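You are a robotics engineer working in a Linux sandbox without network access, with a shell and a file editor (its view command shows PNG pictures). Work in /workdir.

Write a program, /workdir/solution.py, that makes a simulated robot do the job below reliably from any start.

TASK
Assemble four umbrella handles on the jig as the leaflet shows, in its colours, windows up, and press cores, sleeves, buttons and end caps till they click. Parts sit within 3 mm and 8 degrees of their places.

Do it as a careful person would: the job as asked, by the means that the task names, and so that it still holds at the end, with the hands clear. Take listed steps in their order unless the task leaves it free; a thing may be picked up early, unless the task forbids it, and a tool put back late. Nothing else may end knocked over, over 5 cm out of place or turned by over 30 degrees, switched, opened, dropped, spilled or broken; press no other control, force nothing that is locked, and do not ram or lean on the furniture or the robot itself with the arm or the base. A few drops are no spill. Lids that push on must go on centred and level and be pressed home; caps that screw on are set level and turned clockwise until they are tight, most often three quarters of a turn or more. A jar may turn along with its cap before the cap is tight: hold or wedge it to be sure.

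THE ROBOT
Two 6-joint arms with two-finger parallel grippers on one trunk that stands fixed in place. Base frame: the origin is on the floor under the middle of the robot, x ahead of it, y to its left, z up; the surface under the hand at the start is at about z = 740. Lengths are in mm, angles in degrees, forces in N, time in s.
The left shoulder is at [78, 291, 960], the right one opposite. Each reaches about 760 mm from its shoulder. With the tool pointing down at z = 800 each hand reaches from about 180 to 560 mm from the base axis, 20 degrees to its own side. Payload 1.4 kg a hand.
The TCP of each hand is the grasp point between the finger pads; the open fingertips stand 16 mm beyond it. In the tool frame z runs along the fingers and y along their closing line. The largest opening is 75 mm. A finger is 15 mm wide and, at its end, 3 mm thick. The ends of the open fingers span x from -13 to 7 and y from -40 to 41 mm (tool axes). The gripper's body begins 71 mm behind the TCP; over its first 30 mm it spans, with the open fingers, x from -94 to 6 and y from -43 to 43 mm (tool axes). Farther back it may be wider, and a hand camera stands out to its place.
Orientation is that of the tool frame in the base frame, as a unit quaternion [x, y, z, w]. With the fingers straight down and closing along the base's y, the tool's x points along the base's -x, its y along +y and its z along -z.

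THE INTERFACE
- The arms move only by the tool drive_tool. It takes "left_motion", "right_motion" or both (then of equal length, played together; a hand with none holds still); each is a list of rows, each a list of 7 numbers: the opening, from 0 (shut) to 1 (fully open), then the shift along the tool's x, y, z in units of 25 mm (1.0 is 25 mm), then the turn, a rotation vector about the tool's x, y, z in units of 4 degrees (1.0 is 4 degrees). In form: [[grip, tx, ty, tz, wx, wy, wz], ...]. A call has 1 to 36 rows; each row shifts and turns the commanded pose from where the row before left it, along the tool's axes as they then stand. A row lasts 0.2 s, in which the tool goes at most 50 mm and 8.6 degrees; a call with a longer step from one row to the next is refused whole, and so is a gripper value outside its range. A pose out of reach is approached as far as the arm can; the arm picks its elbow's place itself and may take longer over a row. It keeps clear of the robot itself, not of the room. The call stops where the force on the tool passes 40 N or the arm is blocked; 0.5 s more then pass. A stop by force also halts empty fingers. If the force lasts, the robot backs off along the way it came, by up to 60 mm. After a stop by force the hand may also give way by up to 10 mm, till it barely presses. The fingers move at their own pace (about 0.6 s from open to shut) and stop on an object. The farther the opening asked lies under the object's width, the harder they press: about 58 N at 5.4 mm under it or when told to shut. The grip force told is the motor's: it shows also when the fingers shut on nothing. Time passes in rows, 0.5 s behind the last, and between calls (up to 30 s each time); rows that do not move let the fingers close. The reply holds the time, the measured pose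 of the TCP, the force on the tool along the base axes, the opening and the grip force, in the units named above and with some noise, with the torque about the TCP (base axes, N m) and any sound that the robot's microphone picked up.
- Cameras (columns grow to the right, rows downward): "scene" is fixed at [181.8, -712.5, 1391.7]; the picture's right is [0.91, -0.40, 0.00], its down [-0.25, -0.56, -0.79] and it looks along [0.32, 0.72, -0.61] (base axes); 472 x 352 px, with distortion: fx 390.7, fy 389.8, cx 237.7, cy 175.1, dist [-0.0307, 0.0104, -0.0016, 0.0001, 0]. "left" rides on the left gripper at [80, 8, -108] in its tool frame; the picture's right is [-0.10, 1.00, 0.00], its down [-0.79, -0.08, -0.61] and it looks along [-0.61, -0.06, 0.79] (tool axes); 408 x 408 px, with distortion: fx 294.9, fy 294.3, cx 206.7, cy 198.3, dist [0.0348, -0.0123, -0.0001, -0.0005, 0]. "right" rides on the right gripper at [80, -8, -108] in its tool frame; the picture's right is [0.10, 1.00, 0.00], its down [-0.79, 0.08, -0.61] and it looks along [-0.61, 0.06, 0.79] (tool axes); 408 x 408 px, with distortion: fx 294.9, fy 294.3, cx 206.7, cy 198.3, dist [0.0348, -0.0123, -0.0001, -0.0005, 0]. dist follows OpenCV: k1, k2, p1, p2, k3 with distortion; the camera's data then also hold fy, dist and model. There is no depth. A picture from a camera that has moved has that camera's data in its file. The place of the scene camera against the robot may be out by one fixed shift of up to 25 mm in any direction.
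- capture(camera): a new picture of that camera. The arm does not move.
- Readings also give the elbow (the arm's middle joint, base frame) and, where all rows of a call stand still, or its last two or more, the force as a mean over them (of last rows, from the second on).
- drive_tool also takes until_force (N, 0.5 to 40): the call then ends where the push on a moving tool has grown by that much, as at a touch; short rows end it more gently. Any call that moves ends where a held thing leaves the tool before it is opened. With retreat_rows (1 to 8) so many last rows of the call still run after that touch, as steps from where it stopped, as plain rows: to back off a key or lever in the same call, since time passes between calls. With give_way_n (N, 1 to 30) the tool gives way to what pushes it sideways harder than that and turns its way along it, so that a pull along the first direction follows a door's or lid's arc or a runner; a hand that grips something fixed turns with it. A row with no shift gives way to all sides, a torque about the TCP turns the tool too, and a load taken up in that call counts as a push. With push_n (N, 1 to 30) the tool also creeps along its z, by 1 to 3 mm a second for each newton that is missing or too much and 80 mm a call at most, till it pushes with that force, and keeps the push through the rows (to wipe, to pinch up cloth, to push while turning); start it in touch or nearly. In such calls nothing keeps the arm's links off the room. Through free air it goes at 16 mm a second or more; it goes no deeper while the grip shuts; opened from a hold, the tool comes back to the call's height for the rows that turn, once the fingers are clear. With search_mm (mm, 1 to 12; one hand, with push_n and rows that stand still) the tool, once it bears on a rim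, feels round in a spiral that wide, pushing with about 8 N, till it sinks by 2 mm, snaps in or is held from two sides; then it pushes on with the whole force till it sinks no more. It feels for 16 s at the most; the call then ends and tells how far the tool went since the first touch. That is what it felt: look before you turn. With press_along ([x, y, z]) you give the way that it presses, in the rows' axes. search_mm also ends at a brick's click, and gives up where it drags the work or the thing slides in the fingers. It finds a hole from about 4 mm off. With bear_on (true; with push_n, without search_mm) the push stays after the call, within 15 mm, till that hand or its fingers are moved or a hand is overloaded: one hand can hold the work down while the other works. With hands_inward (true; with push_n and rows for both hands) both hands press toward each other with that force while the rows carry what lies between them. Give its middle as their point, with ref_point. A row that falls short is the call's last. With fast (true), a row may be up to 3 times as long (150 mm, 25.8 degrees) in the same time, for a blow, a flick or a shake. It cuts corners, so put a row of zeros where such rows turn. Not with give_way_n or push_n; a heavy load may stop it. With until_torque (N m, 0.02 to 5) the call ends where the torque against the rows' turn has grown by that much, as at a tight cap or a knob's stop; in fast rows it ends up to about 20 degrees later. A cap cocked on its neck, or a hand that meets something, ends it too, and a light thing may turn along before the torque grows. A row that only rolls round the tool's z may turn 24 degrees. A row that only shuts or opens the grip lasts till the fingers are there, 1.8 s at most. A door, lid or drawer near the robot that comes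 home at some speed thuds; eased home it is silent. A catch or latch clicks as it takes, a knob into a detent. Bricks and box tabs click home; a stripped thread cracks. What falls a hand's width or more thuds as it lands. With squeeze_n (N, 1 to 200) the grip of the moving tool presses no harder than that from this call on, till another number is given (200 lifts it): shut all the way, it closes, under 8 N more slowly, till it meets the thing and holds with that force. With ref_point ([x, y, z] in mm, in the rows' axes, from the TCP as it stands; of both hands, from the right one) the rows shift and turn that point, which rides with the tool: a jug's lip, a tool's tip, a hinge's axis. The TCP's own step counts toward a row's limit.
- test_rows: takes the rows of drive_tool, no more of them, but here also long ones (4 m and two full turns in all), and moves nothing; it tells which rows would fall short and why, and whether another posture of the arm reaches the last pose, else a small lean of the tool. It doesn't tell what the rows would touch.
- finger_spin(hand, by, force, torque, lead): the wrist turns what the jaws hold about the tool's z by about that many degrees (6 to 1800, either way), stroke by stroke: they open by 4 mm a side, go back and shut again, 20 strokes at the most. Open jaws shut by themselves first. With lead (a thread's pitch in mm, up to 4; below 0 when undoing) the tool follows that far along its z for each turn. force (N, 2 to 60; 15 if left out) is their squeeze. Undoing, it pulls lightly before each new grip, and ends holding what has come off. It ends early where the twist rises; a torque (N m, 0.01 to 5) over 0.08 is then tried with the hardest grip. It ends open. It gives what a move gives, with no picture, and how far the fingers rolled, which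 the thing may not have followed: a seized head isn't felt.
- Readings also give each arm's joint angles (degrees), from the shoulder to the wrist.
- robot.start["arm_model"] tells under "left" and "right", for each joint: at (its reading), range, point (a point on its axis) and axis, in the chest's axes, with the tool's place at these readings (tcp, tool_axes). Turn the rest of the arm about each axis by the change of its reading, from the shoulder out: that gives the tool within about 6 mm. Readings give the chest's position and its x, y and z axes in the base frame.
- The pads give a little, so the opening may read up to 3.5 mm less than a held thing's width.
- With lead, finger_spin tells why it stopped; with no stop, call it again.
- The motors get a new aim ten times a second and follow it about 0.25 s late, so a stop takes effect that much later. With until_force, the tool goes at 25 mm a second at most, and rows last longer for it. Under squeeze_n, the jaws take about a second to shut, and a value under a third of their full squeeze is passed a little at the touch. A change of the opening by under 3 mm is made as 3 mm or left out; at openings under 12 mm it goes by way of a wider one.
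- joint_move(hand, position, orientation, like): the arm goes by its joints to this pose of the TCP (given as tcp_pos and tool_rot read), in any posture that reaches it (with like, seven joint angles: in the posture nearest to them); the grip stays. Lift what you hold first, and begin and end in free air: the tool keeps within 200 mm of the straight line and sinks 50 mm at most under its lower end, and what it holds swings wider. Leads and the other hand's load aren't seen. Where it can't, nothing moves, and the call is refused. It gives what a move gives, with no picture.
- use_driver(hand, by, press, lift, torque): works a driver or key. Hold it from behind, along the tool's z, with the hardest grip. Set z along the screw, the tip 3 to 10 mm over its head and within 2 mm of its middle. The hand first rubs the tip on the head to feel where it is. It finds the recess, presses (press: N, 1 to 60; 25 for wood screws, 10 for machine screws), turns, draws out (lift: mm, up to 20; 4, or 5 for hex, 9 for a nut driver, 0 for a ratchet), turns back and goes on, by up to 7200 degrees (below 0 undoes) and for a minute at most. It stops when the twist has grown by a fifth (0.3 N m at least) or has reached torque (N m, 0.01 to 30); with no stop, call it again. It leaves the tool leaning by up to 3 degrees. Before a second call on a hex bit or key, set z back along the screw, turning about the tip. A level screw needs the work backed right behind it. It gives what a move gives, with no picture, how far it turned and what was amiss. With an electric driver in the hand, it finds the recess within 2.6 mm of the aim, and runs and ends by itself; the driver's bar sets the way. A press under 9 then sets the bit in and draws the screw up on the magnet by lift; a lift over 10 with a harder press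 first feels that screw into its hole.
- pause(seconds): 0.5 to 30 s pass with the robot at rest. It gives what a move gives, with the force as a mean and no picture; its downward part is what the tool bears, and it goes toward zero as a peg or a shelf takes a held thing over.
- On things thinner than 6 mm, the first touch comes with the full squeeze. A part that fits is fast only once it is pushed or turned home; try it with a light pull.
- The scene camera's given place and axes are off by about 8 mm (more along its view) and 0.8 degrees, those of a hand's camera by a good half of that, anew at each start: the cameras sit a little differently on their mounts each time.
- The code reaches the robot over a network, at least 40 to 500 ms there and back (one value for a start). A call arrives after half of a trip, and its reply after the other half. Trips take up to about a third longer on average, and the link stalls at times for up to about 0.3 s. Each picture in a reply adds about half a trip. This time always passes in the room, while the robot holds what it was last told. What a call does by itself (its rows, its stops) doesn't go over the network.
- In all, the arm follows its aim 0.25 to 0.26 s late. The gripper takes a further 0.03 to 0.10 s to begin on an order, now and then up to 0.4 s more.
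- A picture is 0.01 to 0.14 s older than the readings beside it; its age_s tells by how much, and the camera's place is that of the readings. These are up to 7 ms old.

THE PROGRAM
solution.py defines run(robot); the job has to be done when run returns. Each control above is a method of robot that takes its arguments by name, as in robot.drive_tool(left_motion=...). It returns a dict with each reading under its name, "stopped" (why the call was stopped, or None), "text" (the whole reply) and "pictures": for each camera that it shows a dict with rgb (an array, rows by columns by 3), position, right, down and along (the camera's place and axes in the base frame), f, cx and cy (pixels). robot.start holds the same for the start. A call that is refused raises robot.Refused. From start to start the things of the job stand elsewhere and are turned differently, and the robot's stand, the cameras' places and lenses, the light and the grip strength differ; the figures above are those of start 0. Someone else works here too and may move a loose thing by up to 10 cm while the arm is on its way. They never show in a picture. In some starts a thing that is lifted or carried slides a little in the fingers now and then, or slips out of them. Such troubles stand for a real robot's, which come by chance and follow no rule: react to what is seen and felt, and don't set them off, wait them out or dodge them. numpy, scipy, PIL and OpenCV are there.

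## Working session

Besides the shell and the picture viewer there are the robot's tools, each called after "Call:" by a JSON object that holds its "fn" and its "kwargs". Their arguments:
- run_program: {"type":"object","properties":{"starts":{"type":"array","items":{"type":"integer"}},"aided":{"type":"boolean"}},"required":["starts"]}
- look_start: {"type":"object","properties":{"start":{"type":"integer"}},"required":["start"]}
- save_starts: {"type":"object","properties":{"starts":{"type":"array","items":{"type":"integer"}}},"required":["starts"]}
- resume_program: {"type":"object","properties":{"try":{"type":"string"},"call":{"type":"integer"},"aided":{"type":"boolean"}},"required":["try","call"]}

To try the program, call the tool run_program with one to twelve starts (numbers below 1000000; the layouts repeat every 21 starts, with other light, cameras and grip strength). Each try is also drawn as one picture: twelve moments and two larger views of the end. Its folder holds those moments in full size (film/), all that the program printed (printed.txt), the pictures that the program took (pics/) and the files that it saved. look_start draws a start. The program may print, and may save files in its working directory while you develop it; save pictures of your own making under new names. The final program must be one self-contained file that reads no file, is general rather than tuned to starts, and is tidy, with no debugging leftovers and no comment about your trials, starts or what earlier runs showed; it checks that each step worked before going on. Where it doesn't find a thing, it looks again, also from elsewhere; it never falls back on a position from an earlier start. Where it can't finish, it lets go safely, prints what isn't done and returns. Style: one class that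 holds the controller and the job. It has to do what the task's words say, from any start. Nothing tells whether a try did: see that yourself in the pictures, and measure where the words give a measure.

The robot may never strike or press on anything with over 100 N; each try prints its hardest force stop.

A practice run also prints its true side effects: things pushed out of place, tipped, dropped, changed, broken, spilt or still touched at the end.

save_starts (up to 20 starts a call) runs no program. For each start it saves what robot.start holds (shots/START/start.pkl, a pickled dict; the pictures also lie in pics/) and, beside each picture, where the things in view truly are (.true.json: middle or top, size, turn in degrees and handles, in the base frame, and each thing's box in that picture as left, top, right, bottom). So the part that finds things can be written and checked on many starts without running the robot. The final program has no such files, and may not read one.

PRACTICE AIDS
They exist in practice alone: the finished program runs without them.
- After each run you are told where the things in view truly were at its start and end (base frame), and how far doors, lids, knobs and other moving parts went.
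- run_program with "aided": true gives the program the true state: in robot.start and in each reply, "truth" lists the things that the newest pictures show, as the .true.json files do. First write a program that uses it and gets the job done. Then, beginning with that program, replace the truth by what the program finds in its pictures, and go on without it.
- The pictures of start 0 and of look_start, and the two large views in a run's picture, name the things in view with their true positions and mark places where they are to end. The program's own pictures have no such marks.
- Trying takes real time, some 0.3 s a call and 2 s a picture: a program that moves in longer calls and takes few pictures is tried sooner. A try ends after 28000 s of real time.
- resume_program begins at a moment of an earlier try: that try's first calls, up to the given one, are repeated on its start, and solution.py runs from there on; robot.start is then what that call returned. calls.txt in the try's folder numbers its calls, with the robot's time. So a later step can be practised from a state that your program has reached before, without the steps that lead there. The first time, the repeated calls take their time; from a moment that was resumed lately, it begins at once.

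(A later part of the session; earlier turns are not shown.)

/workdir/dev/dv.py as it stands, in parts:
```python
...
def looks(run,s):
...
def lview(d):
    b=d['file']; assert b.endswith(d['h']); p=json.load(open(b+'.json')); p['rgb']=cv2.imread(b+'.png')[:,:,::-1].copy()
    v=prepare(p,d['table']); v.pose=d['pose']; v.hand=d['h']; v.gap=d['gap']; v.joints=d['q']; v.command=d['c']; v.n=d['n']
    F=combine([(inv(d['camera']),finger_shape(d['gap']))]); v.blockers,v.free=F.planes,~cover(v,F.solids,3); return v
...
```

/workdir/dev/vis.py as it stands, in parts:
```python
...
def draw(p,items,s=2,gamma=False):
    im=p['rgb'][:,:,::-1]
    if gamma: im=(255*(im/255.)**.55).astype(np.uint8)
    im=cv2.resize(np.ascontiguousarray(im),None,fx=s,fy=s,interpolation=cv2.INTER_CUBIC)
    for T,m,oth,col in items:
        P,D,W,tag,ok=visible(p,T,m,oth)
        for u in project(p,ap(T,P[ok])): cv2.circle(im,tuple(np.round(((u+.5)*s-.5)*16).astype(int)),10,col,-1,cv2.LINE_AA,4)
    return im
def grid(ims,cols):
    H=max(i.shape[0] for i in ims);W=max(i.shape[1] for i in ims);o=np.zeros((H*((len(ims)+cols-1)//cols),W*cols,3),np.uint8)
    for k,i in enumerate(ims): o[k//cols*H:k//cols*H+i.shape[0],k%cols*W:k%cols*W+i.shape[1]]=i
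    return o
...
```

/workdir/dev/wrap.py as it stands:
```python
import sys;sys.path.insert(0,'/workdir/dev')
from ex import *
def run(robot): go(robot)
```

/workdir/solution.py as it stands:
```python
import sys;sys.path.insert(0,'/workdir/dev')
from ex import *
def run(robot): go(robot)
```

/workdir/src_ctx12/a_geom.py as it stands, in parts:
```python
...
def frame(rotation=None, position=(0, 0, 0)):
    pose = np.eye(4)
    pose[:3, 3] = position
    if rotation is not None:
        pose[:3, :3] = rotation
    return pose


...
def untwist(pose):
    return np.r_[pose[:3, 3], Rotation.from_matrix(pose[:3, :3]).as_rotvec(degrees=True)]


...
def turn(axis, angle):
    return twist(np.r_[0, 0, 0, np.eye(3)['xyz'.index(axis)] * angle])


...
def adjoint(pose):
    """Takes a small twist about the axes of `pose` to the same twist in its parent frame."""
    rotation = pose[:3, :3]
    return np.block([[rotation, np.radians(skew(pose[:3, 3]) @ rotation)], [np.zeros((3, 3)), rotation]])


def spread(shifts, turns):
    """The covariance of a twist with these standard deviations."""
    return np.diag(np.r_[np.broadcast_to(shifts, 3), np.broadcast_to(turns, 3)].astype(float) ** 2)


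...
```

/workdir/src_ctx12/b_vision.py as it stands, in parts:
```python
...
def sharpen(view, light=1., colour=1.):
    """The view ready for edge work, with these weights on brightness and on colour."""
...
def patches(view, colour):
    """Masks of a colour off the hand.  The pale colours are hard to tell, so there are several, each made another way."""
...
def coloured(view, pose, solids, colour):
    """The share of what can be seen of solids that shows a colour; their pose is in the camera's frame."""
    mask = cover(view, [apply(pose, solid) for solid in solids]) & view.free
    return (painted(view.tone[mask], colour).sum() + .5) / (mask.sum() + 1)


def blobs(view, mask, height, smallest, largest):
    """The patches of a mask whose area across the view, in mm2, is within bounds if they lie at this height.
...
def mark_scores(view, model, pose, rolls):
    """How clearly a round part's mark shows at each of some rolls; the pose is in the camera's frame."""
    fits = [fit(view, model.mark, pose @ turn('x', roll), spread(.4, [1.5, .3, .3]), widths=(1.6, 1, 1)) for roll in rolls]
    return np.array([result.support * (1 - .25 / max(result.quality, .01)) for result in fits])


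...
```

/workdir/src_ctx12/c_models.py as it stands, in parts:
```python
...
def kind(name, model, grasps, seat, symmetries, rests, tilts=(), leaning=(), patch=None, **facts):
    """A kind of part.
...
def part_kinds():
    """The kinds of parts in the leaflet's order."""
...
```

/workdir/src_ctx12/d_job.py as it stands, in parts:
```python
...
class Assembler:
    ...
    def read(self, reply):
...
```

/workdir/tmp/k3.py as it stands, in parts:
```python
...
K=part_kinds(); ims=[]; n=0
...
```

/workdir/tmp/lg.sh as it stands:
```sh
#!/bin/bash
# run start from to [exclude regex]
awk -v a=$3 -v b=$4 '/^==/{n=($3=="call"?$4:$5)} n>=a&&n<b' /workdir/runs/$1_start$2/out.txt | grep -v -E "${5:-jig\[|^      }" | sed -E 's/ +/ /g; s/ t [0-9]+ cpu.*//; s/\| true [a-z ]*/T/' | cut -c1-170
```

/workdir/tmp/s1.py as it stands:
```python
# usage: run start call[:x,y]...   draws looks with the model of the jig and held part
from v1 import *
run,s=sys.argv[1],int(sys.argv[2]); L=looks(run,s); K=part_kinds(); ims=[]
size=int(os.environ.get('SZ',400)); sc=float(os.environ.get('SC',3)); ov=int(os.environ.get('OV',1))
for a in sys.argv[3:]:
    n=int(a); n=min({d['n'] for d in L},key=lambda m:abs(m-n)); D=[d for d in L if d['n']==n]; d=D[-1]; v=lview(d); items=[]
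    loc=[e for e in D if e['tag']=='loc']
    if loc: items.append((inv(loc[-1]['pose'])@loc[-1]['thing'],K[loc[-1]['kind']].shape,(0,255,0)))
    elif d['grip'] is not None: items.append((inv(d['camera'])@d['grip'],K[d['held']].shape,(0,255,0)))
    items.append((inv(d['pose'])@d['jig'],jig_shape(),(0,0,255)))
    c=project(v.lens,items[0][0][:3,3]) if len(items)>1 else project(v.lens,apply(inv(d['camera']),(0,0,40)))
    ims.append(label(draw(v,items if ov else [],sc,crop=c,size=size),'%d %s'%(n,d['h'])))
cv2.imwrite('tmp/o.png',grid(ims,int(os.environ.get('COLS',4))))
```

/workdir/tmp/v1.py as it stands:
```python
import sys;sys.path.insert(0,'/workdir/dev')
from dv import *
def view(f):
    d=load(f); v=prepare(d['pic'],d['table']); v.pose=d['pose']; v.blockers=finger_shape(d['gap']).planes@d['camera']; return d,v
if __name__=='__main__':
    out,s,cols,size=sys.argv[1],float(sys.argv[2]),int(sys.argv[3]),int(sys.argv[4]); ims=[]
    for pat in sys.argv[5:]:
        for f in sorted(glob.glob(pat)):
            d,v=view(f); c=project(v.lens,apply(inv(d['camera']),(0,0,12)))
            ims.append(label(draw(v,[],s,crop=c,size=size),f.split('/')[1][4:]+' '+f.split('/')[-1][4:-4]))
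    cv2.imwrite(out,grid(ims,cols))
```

```bash
cd /workdir; cp dev/wrap.py solution.py; bash tmp/lg.sh 032 84 898 1026 "jig\[|^      |settle" | cut -c1-120 | head -64; echo; bash tmp/lg.sh 032 109 580 671 "jig\[|^      |settle" | cut -c1-120 | head -44
```

```text
== button 2 call 898
 inspect[898+5] black button (411 -166 744) yaw 121 tilt 3 s1.01 -> (411 -165 744) yaw 123 tilt 6 s1.01 T(412 -166 744) 
 pick[903] left cost 0.8 w 11.2 open 25.2 [ -3. 0. 17.3 0. -25. 0. ] tool [-17. -26. -55.]
 locate[906] button True [ 1.27 -0.76 0.43 -1.66 1.11 -0.34] T(412 -166 744) yaw 124.0 tilt 0
 locate[908] button True [ 0.58 1.5 -1.42 -0.37 -0.7 0.24] T(412 -166 744) yaw 124.0 tilt 0
 locate[910] button True [-0.33 -0.21 -0.65 -0.59 1.58 0.31] T(412 -166 744) yaw 124.0 tilt 0
 floor 1.99
 grip[920] gap 10.4 Q 0.79 [ 1.33 0.17 0.9 0.07 1.23 -0.22] 
 mount[920]
 grip[922] gap 10.4 Q 0.56 [ 0.89 0.1 1.69 0.09 -1.25 -0.17] 
 grip[924] gap 10.4 Q 0.47 [-0.09 -0.01 2.41 0.08 -1.27 -0.01] 
 slide 7.7 (-11.5 0.7) r[0. 0.3 0.4] -> 4.9 (-11.1 -0.3) r[-0.2 0.1 0.1]
 touch 0.95
 slide 4.1 (-10.5 -0.3) r[-0.2 0.1 0.1] -> 5.4 (-10.8 0.8) r[-0.1 0.4 0.2]
 grip[929] gap 10.4 Q 0.40 [ 0.04 0.1 0.05 0.07 0.07 -0.26] 
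 grip[932] gap 10.4 Q 0.46 [ 0.07 0.11 0.1 0.14 0. -0.32] 
 slide 5.6 (0.0 0.3) r[ 0.1 -0.1 0.4] -> 3.2 (-0.6 0.1) r[-0. -0.1 0.4]
 nudge (2.2, 1.3) 3.3 (-0.8 -0.6) r[-0.1 -0.1 0.3]
 grip[938] gap 10.4 Q 0.45 [-0.07 0.03 -0.12 -0.05 0.02 -0.05] 
 slide 5.2 (0.1 0.7) r[0.4 0. 0.2] -> 5.5 (2.0 -1.0) r[-0.1 -0.4 0.1]
 nudge (2.2, 1.3) 5.5 (2.2 -0.9) r[ 0. -0.5 0.1]
 grip[946] gap 10.4 Q 0.29 [-0.02 -0.03 -0. -0.07 -0.02 0.13] 
 slide 5.5 (-0.5 0.4) r[0.3 0. 0.2] -> 3.0 (-1.2 -0.3) r[-0. 0. 0.]
 nudge (2.2, 1.3) 3.0 (-1.2 -0.4) r[-0.1 0.1 -0.2]
 grip[950] gap 10.4 Q 0.55 [-0. 0.17 -0.01 0.01 -0.16 -0.36] 
 slide 6.1 (-0.5 0.8) r[0.4 0.1 0. ] -> 3.1 (-0.8 0.6) r[ 0.4 -0. -0. ]
 nudge (2.2, 1.3) 3.1 (-0.2 0.9) r[ 0.3 -0.1 0.1]
 grip[958] gap 10.4 Q 0.39 [ 0.05 0.04 0.1 0. -0.2 -0.04] 
 slide 5.9 (1.2 0.0) r[-0.4 0.3 -0.6] -> 5.6 (1.9 -0.5) r[-0.6 -0.1 -0.7]
 nudge (2.2, 1.3) 5.7 (2.2 -0.3) r[-0.5 -0.2 -0.8]
 grip[966] gap 10.4 Q 0.57 [ 0.05 0.14 0.09 0.14 -0.23 -0.3 ] 
 slide 5.0 (0.8 0.7) r[-0.2 0.1 -0. ] -> 5.5 (1.7 -0.7) r[-0.4 -0.2 -0.1]
 nudge (2.2, 1.3) 5.5 (2.6 0.3) r[-0.3 -0.3 -0. ]
 grip[974] gap 10.4 Q 0.38 [-0.03 0.09 -0.04 0.11 0.16 -0.19] 
 slide 6.5 (-0.0 0.3) r[-0.4 0.5 0.2] -> 6.0 (1.3 -0.6) r[-0.6 0.1 0.2]
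 nudge (2.2, 1.3) 5.9 (2.1 0.3) r[-0.6 0.1 0.3]
 grip[979] gap 10.4 Q 0.55 [ 0.07 0.11 0.1 0.03 -0.05 -0.28] 
 slide 7.0 (-0.3 0.1) r[-0.1 -0.3 -0.3] -> 3.1 (-0.9 -1.1) r[-0.4 -0.5 -0.5]
 nudge (2.2, 1.3) 3.3 (-0.7 -1.6) r[-0.5 -0.5 -0.6]
 grip[987] gap 10.4 Q 0.40 [ 0.03 0.07 0.06 0.02 -0.24 -0.12] 
 slide 6.1 (0.4 1.8) r[ 0.5 -0.5 0.1] -> 5.5 (1.7 0.9) r[ 0.1 -0.7 -0.1]
 nudge (2.2, 1.3) 5.6 (1.9 0.6) r[ 0.2 -0.8 -0.1]
 grip[993] gap 10.4 Q 0.48 [-0.1 0.05 -0.14 0.02 -0.24 -0.12] 
 slide 5.0 (-0.8 1.4) r[ 0.5 0.1 -0.4] -> 4.5 (-1.0 1.5) r[ 0.5 0.1 -0.4]
 nudge (2.2, 1.3) 4.5 (-0.7 1.5) r[ 0.5 -0. -0.5]
 grip[1001] gap 10.4 Q 0.43 [-0.03 0.15 -0.06 0. 0.04 -0.35] 
 slide 5.6 (0.1 0.9) r[0.3 0.6 0.3] -> 5.8 (0.5 0.1) r[0.3 0.4 0.3]
 nudge (2.2, 1.3) 6.0 (1.1 0.3) r[0.3 0.3 0.4]
 grip[1008] gap 10.4 Q 0.41 [ 0.08 0.11 0.1 0.07 0.09 -0.3 ] 
 slide 6.0 (0.1 -0.4) r[-0.3 0.1 0.1] -> 3.5 (-0.4 -1.1) r[-0.3 -0. 0. ]
 nudge (2.2, 1.3) 3.4 (-0.1 -1.4) r[-0.4 -0.1 -0. ]
Trying again: the button does not go in
 in enter < mount < fit_part < persist call 1014
== button 2 call 1025
 inspect[1025+4] black button (333 169 746) yaw 30 tilt 0 s1.01 -> (335 170 744) yaw 30 tilt 3 s0.89 T(335 170 744) yaw 
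 pick[1029] left cost 0.1 w 11.2 open 25.2 [ -1.3 0. 17.3 0. -15. 0. ] tool [ 6. -13. 30.]
 locate[1031] button True [ 0.63 0.43 0.67 -1.99 2.01 -0.07] T(335 170 744) yaw -150.0 tilt 0
 locate[1033] button True [-0.29 0.18 -0.25 -1.3 0.74 -0.35] T(335 170 744) yaw -150.0 tilt 0
 locate[1035] button True [-0.13 0.18 0.33 -1.04 0.68 -0.04] T(335 170 744) yaw -150.0 tilt 0
 floor 0.17
 grip[1043] gap 10.4 Q 0.76 [-0.63 0.12 -0.15 0.02 0.47 -0.17] 
 mount[1043]
 grip[1045] gap 10.4 Q 0.71 [-0.63 0.18 -0.2 0.02 -0.18 -0.14] 
 grip[1047] gap 10.4 Q 0.52 [-0.22 -0.11 -0.57 -0.03 -0.28 -0.11] 

== sleeve 3 call 580
 inspect[580+4] teal sleeve (358 211 769) yaw 15 tilt 3 s1.07 -> (360 209 769) yaw 15 tilt 2 s0.99 T(360 209 771) yaw -1
 pick[584] left cost 0.8 w 39.3 open 53.3 [-10.1 0.9 4.9 -9.9 -23.9 2.1] tool [ -6. -24. 16.]
 locate[586] sleeve True [ 0.26 -0.23 0.71 -1.03 -0.36 -0.33] T(360 209 771) yaw -176.0 tilt 90
 locate[588] sleeve True [ 0.11 -0.08 0.29 0.22 -0.2 0.06] T(360 209 771) yaw -176.0 tilt 90
 locate[590] sleeve True [-0. 0.07 0.16 -0.16 -0.44 0.23] T(360 209 771) yaw -176.0 tilt 90
 grip[596] gap 39.2 Q 0.53 [-0.34 0.1 -0.52 0.09 -0.12 0.16] 
 mount[596]
 ROLL 51.00000000000001
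 grip[598] gap 38.8 Q 0.31 [-0.73 0.2 -0.95 50.53 -0.27 0.39] SLID
 ROLL -3.0000000000000004
 grip[601] gap 38.6 Q 0.39 [-1.22 -0.43 -0.14 -2.72 -1.03 -0.2 ] SLID
 grip[603] gap 38.6 Q 0.45 [-1.39 0.05 0.51 -0.4 -2. 0.28] 
 ROLL -54.00000000000001
 grip[604] gap 38.6 Q 0.41 [ -1.37 0.07 0.43 -54.63 -2.19 -0.64] SLID
 slide 37.1 (-18.7 24.6) r[-58.9 -1.4 -3.5] -> 31.2 (-22.1 23.8) r[-59.4 0.1 -4.3]
 nudge (2.2, 1.3) 30.7 (-21.6 23.2) r[-59.3 0.2 -4.2]
 grip[609] gap 38.6 Q 0.51 [-1.49 0.22 0.69 1.04 -2.91 -0.08] 
 slide 33.6 (-23.9 10.1) r[-3.8 -2.5 0.2] -> 32.1 (-25.5 1.9) r[-3.7 -1.1 -0.6]
 nudge (2.2, 1.3) 32.2 (-25.2 1.9) r[-3.8 -1. -0.5]
 grip[613] gap 38.6 Q 0.53 [-1.52 0.19 0.71 0.89 -2.85 -0.23] 
 slide 34.5 (-25.6 3.6) r[-5. -1.4 -1.9] -> 31.6 (-24.3 -9.4) r[-4.8 0.3 -2.6]
 nudge (2.2, 1.3) 31.2 (-22.1 -12.1) r[-4.7 0.7 -2.3]
 nudge (4.5, 3) 30.8 (-22.2 -12.7) r[-4.8 0.7 -2.1]
 grip[618] gap 38.8 Q 0.51 [-0.84 0.06 -0.24 0.35 -1.14 -0.74] 
 slide 34.5 (-22.5 -12.1) r[-6. 2.2 -2.1] -> 31.2 (-23.4 -13.2) r[-6. 3.6 -2.7]
 nudge (2.2, 1.3) 31.4 (-23.0 -13.6) r[-6. 3.8 -2.8]
 grip[622] gap 38.8 Q 0.57 [-0.75 0.08 -0.4 0.25 -0.54 -0.73] 
 slide 46.4 (-23.2 -9.5) r[-4.4 2.3 -2.7] -> 31.5 (-22.7 -13.8) r[-4.6 3.8 -3.1]
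 nudge (2.2, 1.3) 31.2 (-22.4 -13.6) r[-4.6 3.9 -3.1]
 nudge (4.5, 3) 30.9 (-22.0 -14.0) r[-4.6 3.9 -2.8]
 grip[627] gap 38.6 Q 0.56 [-0.81 0.13 -0.36 0.37 -0.29 -0.57] 
 slide 39.8 (-24.7 -5.5) r[-5. 0.9 -2. ] -> 31.3 (-21.8 -13.5) r[-4.6 2.3 -2.4]
 nudge (2.2, 1.3) 31.2 (-21.5 -13.5) r[-4.5 2.4 -2.3]
 nudge (4.5, 3) 30.8 (-20.7 -14.1) r[-4.6 2.6 -1.9]
 grip[632] gap 38.6 Q 0.56 [-0.51 0.16 -0.39 -0.32 -0.61 -0.64] 
 slide 43.8 (-23.8 -5.6) r[-5.6 1.1 -2.4] -> 31.3 (-22.3 -12.3) r[-5.7 2.7 -2.9]
 nudge (2.2, 1.3) 31.2 (-22.1 -12.2) r[-5.7 2.8 -2.8]
 nudge (4.5, 3) 31.0 (-21.4 -12.7) r[-5.7 3. -2.6]
 grip[637] gap 38.6 Q 0.58 [-0.31 0.15 -0.62 -0.55 -0.15 -0.62] 
 slide 42.1 (-23.9 -5.6) r[-4.9 1.5 -2. ] -> 31.4 (-22.5 -11.8) r[-4.6 3.1 -2.4]
 nudge (2.2, 1.3) 31.0 (-21.9 -12.3) r[-4.5 3.1 -2.4]
 nudge (4.5, 3) 30.7 (-21.3 -12.7) r[-4.5 3.2 -2. ]
 grip[642] gap 38.6 Q 0.55 [-0.42 0.14 -0.93 -0.38 1.16 -0.58] 
```

```bash
cd /workdir && grep -c ROLL runs/028_*/out.txt runs/032_*/out.txt | grep -v ":0"; grep -h -B0 -A1 ROLL runs/028_*/out.txt runs/032_*/out.txt | cut -c1-100; SC=1.5 SZ=500 OV=0 COLS=3 python tmp/s1.py 032 109 590 596 598 601 603 604
```

```text
runs/032_start109/out.txt:3
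runs/032_start69/out.txt:1
runs/032_start73/out.txt:1
   ROLL 51.00000000000001
   grip[598] gap 38.8 Q 0.31 [-0.73  0.2  -0.95 50.53 -0.27  0.39] SLID
--
   ROLL -3.0000000000000004
   grip[601] gap 38.6 Q 0.39 [-1.22 -0.43 -0.14 -2.72 -1.03 -0.2 ] SLID
--
   ROLL -54.00000000000001
   grip[604] gap 38.6 Q 0.41 [ -1.37   0.07   0.43 -54.63  -2.19  -0.64] SLID
--
   ROLL 3.0000000000000004
   grip[144] gap 33.2 Q 0.43 [-1.35 -0.09  0.55  2.71  0.39  0.3 ] SLID
--
   ROLL 3.0000000000000004
   grip[279] gap 33.1 Q 0.56 [-0.68 -0.27 -0.31  2.61 -0.92  0.75] SLID
```

View /workdir/tmp/o.png

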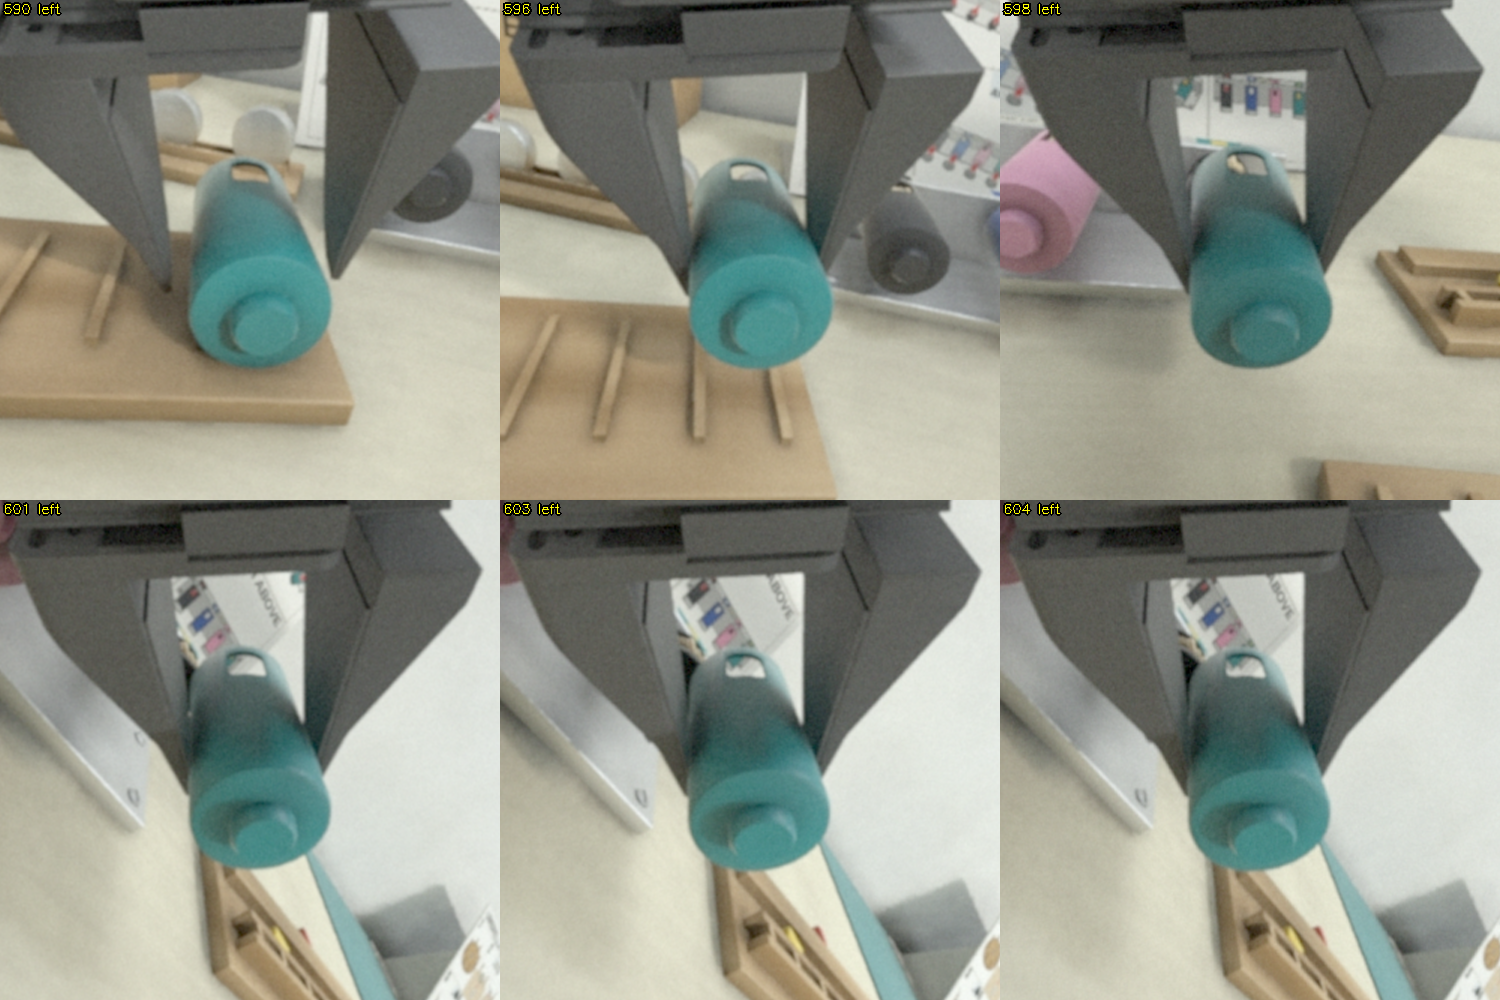

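```bash
cd /workdir && cat tmp/k3.py; cat > tmp/l4.py <<'E'
from v1 import *
L=looks('032',109); K=part_kinds(); kind=K['sleeve']
d0=[d for d in L if d['n']==596][0]; g0=d0['grip']; ims=[]
for n in (596,598,601,603,604,609):
    d=[d for d in L if d['n']==n][0]; v=sharpen(lview(d)); guess=inv(d['camera'])@g0; back=adjoint(frame(g0[:3,:3].T))
    slack=spread([3.5,.7,3.5],[2,7,2]); best=None
    for tilt in (0,-8,8,-16,16):
        r=fit(v,kind.shape,guess,back@slack@back.T,reach=16,widths=(4,3,2,1.4,1,1),start=guess@turn('y',tilt))
        print(n,tilt,'Q %.2f sup %.0f'%(r.quality,r.support),untwist(inv(guess)@r.pose),'col %.2f'%coloured(v,r.pose,kind.patch,'teal'))
        if best is None or r.support>best.support: best=r
    r=fit(v,kind.shape,guess,spread([1.2,.35,1.2],.8),widths=(2.5,2,1.4,1,1)); print('  tight Q %.2f sup %.0f'%(r.quality,r.support),'col %.2f'%coloured(v,r.pose,kind.patch,'teal'))
    print(np.round(mark_scores(v,kind.shape,r.pose,np.arange(-54,55,3)))); print(np.round(mark_scores(v,kind.shape,best.pose,np.arange(-54,55,3))))
    ims.append(draw(v,[(best.pose,kind.shape)],2.5,size=480))
cv2.imwrite('tmp/o.png',grid(ims,3))
E
python tmp/l4.py
```

```text
from v1 import *
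# replays check_grip on all holds
K=part_kinds(); ims=[]; n=0
for d0 in sorted(glob.glob('runs/%s_start*'%sys.argv[1]))[int(sys.argv[2])::2]:
    s=d0.split('start')[1]; L=looks(sys.argv[1],s); A=Assembler.__new__(Assembler); txt=open(d0+'/out.txt').read(); fresh=True; last=None
    for i,d in enumerate(L):
        if d['tag']=='loc': fresh=True
        if d['tag']!='grip': continue
        k=K[d['held']]; g=L[i-1]['grip']
        if fresh:
            col=[l for l in txt[:txt.index('grip[%d]'%d['n'])].split('\n') if 'inspect[' in l][-1].split()[1]
            doubt,back=spread([1.2,.35,1.2],[.7,1,.7] if k.round else [.8,1.5,.8]),adjoint(frame(g[:3,:3].T)); cnt=0
            arm=Record(held=Record(kind=k,colour=col,pose=np.eye(4)),grip=g,first_grip=g,grip_quality=.8,grip_doubt=back@doubt@back.T,gap=d['gap'],camera=d['camera']); A.arms={d['h']:arm}; fresh=False
        elif norm(g-last)>1e-6: arm.first_grip=arm.grip=g@inv(last)@arm.grip; arm.grip_doubt=spread(.15,.7)
        last=d['grip']; cnt+=1
        if cnt>7: continue
        v=lview(d); v.hand=d['h']; P,G=arm.first_grip,arm.grip; A.check_grip(v); n+=1
        if P is not arm.first_grip:
            print(s,d['n'],cnt,k.name,untwist(inv(G)@arm.grip).round(1))
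            ims.append(label(draw(v,[(inv(d['camera'])@g,k.shape,c) for g,c in((G,(0,255,0)),(arm.grip,(0,0,255)))],4 if not k.round else 1.8,size=260),'%s %d'%(s,d['n'])))
print(n); pickle.dump(ims,open('tmp/k3_%s.pkl'%sys.argv[2],'wb'))
596 0 Q 0.53 sup 63 [-0.46  0.21 -0.83  0.51  1.04  0.21] col 0.80
596 -8 Q 0.54 sup 65 [-0.37  0.13 -0.52  0.28 -0.14  0.2 ] col 0.79
596 8 Q 0.36 sup 42 [0.47 0.44 1.07 1.6  5.97 0.16] col 0.79
596 -16 Q 0.25 sup 28 [ -1.86   0.19   4.15   0.47 -17.14   1.63] col 0.66
596 16 Q 0.34 sup 39 [-3.29 -0.02 -5.3  -0.3  17.89 -0.94] col 0.96
  tight Q 0.54 sup 65 col 0.79
[-6. -7. -7.  3.  2. -1. -7. -6. -5. -5. -4. -2. -1.  0.  2.  3.  6. 11. 14. 12. 13. 11.  2.  1.  1. -2. -1.  1. -1. -2.  0.  3.  6. 12. 10.  8.  6.]
[-6. -8. -7.  3. -0. -3. -8. -5. -5. -5. -3. -2. -0.  0.  2.  5.  7. 12. 14. 13. 12. 10.  1.  1. -0. -1.  0.  2. -1. -1.  1.  3. 13. 12. 10.  8.  5.]
598 0 Q 0.53 sup 63 [-1.24  0.64  0.57 -2.4  -3.58  1.03] col 0.74
598 -8 Q 0.54 sup 60 [-0.25  0.29  0.13  0.6  -6.03  1.35] col 0.73
598 8 Q 0.32 sup 36 [4.89 0.97 2.65 0.26 4.26 1.17] col 0.72
598 -16 Q 0.37 sup 41 [  1.49   0.45  -1.02  -1.35 -13.01   2.86] col 0.70
598 16 Q 0.28 sup 34 [-0.21  0.45 10.01  2.69 13.53 -0.61] col 0.66
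  tight Q 0.40 sup 47 col 0.75
[ 6.  8.  2.  1. -4. -4. -5.  1.  1.  2.  2. -2. -0.  0. 12. 13. 17. 17. 14. 14.  5. 13. 11. 11. 11.  2.  3.  3.  1. 13. 12.  7. 15. 10. 16.  9.  6.]
[-3.  5.  7.  6.  3. -1. -1. -2.  2.  2.  1.  1.  2. -3. -2. 11. 11. 16. 16. 13. 12. 11.  6.  9. 11. 12. 11.  4.  5.  4.  6.  9. 10. 13.  7.  7.  3.]
601 0 Q 0.51 sup 61 [-1.16  0.59  0.46 -1.88 -3.67  1.11] col 0.72
601 -8 Q 0.53 sup 59 [-0.04  0.3  -0.18 -3.39 -6.18  1.37] col 0.71
601 8 Q 0.28 sup 32 [3.09 1.41 4.02 0.67 5.54 0.65] col 0.68
601 -16 Q 0.40 sup 45 [  1.99   0.48  -1.6   -2.34 -13.34   2.78] col 0.68
601 16 Q 0.27 sup 31 [ 0.52  0.47  3.67  0.79 14.35 -2.09] col 0.74
  tight Q 0.41 sup 49 col 0.73
[-7. -7. -5. -5. -3. -7. -7. -6. -6. -4. -3. -3. -2. -2.  0.  7. 16. 17. 16. 15.  9.  8.  7.  8.  8.  8.  5.  3.  0. -2.  8.  6.  6.  5.  3.  1.  1.]
[-0. -6. -5. -4. -3. -7. -7. -7. -7. -5. -5. -4. -2. -2. -1.  5. 15. 16. 16. 16.  8.  9.  6.  6.  6.  7.  5.  5. -1. -3. 12.  8.  9.  6.  7.  2. -0.]
603 0 Q 0.53 sup 62 [-1.34  0.63  0.55 -2.66 -3.41  0.87] col 0.72
603 -8 Q 0.59 sup 65 [-0.04  0.32 -0.11 -3.64 -6.28  1.36] col 0.71
603 8 Q 0.30 sup 34 [2.69 1.5  3.72 0.56 4.78 0.71] col 0.69
603 -16 Q 0.39 sup 43 [  2.36   0.51  -1.81  -2.23 -14.34   2.97] col 0.68
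603 16 Q 0.24 sup 30 [-0.3   0.26  3.7   2.25 15.9  -3.57] col 0.75
  tight Q 0.44 sup 51 col 0.73
[-6. -9. -9. -1. -2. -7. -7. -9. -8. -6. -5. -5. -1.  0.  1.  2.  3. 21. 20.  8. 12. 10.  7.  7.  7.  7.  7.  8.  6.  4.  1.  7.  8.  9.  4.  6.  3.]
[-4. -9. -9. -1. -1. -7. -7. -8. -6. -6. -4. -4. -1. -1.  0.  2.  6. 18. 19. 18. 13. 12.  7.  7.  3.  4.  1.  4.  4. -2.  9.  9.  8.  5. 17. 10.  5.]
604 0 Q 0.52 sup 61 [-1.34  0.6   0.55 -2.74 -3.35  0.86] col 0.73
604 -8 Q 0.54 sup 61 [-0.17  0.28  0.05  1.6  -6.44  1.55] col 0.72
604 8 Q 0.26 sup 30 [ 1.49  0.51  1.57 -2.08  5.99 -0.08] col 0.74
604 -16 Q 0.38 sup 41 [  2.48   0.48  -1.87  -1.95 -15.07   3.28] col 0.68
604 16 Q 0.21 sup 25 [ 1.33  0.22  3.45  0.68 14.3  -2.99] col 0.75
  tight Q 0.43 sup 51 col 0.74
[-9. -9. -9. -0. -0. -7. -7. -9. -7. -7. -5. -5. -2. -1.  0.  2.  8. 21. 19.  6. 11. 10.  7.  8.  6.  6.  5.  4.  4.  5.  1.  5.  8.  8.  3.  6.  6.]
[-8. -9. -9. -1. -1. -7. -7. -9. -7. -7. -6. -6. -4. -2. -1. -0. 15. 20. 20. 18. 10. 10.  6.  7.  3.  4.  5.  3.  3.  4. -2. 12.  4.  6. 11.  3.  4.]
609 0 Q 0.61 sup 71 [-1.05  0.63  0.36 -1.92 -3.85  1.21] col 0.75
609 -8 Q 0.56 sup 62 [-0.2   0.41 -0.05 -2.62 -5.56  1.48] col 0.75
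609 8 Q 0.37 sup 42 [2.79 1.23 3.56 0.38 4.74 0.97] col 0.73
609 -16 Q 0.44 sup 48 [  1.97   0.41  -1.54  -2.37 -13.25   2.48] col 0.71
609 16 Q 0.31 sup 38 [-3.85 -1.27 -6.98  1.56 20.09 -4.35] col 0.98
  tight Q 0.50 sup 58 col 0.76
[-3. -5. -4.  2.  2.  2. -5. -5. -5. -4. -3. -3. -0.  1.  1.  7.  7. 23. 22. 21. 14. 13. 10.  6.  7.  5.  7.  5.  5.  5.  4. 12. 11. 10. 11.  8.  7.]
[-3. -3. -3.  3.  3.  3. -4. -5. -5. -4. -3. -4. -2. -1. -1.  4.  5. 20. 20. 20. 12. 12.  4.  5.  3.  4.  5.  2.  4.  3.  3. 10. 10. 10.  9.  7.  3.]
```

```bash
cd /workdir && cat > tmp/l5.py <<'E'
from v1 import *
import re
K=part_kinds(); out={'white':[],'black':[]}
for run in ('028','032'):
  for d0 in sorted(glob.glob('runs/%s_start*'%run)):
    s=d0.split('start')[1]; L=looks(run,s); txt=open(d0+'/out.txt').read()
    for m in re.finditer(r'inspect\[(\d+)\+(\d+)\] (white|black) button.*true (white|black) button \((\S+) (\S+) (\S+)\)',txt):
        a,b=int(m[1]),int(m[2]); p=np.array([float(m[i]) for i in (5,6,7)]); row=[]
        for d in [d for d in L if a<d['n']<=a+b and d['tag']=='jig'][:2]:
            v=lview(d); r=[]
            for col in ('white','black'):
                B=[x for mk in patches(v,col) for x in blobs(v,mk,p[2],*K['button'].area) if norm(x.place-p)<10 and x.vague<.3]
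                r.append(B[0].light if B else np.nan)
            row+=r
        if len(row)==4: out[m[4]].append([int(s),a]+row)
for c in out:
    A=np.array(out[c]); print(c,len(A))
    w=np.fmax(A[:,2],A[:,4]); b=np.fmin(A[:,3],A[:,5])
    print(' as white (max light)',np.sort(w[np.isfinite(w)]).round(2)); print(' as black (min light)',np.sort(b[np.isfinite(b)]).round(2))
E
python tmp/l5.py
```

```text
white 45
 as white (max light) [-0.45 -0.37 -0.21 -0.2  -0.14 -0.06 -0.05 -0.02 -0.01  0.    0.01  0.02  0.03  0.03  0.06  0.07  0.07  0.08  0.09  0.09  0.09  0.1   0.11  0.12  0.12  0.12  0.13  0.13  0.13  0.13  0.13  0.13  0.14
  0.14  0.14  0.14  0.15  0.16  0.16  0.17  0.2   0.23  0.24  0.28]
 as black (min light) []
black 48
 as white (max light) [-0.88 -0.88 -0.87 -0.46 -0.3  -0.23]
 as black (min light) [-1.53 -1.51 -1.49 -1.48 -1.46 -1.45 -1.42 -1.36 -1.35 -1.32 -1.32 -1.31 -1.31 -1.31 -1.31 -1.3  -1.29 -1.28 -1.28 -1.27 -1.27 -1.27 -1.25 -1.25 -1.24 -1.24 -1.24 -1.24 -1.23 -1.23 -1.23 -1.23 -1.22
 -1.22 -1.22 -1.22 -1.22 -1.21 -1.21 -1.2  -1.19 -1.18 -1.15 -1.15 -1.12 -1.02 -0.94 -0.93]
```

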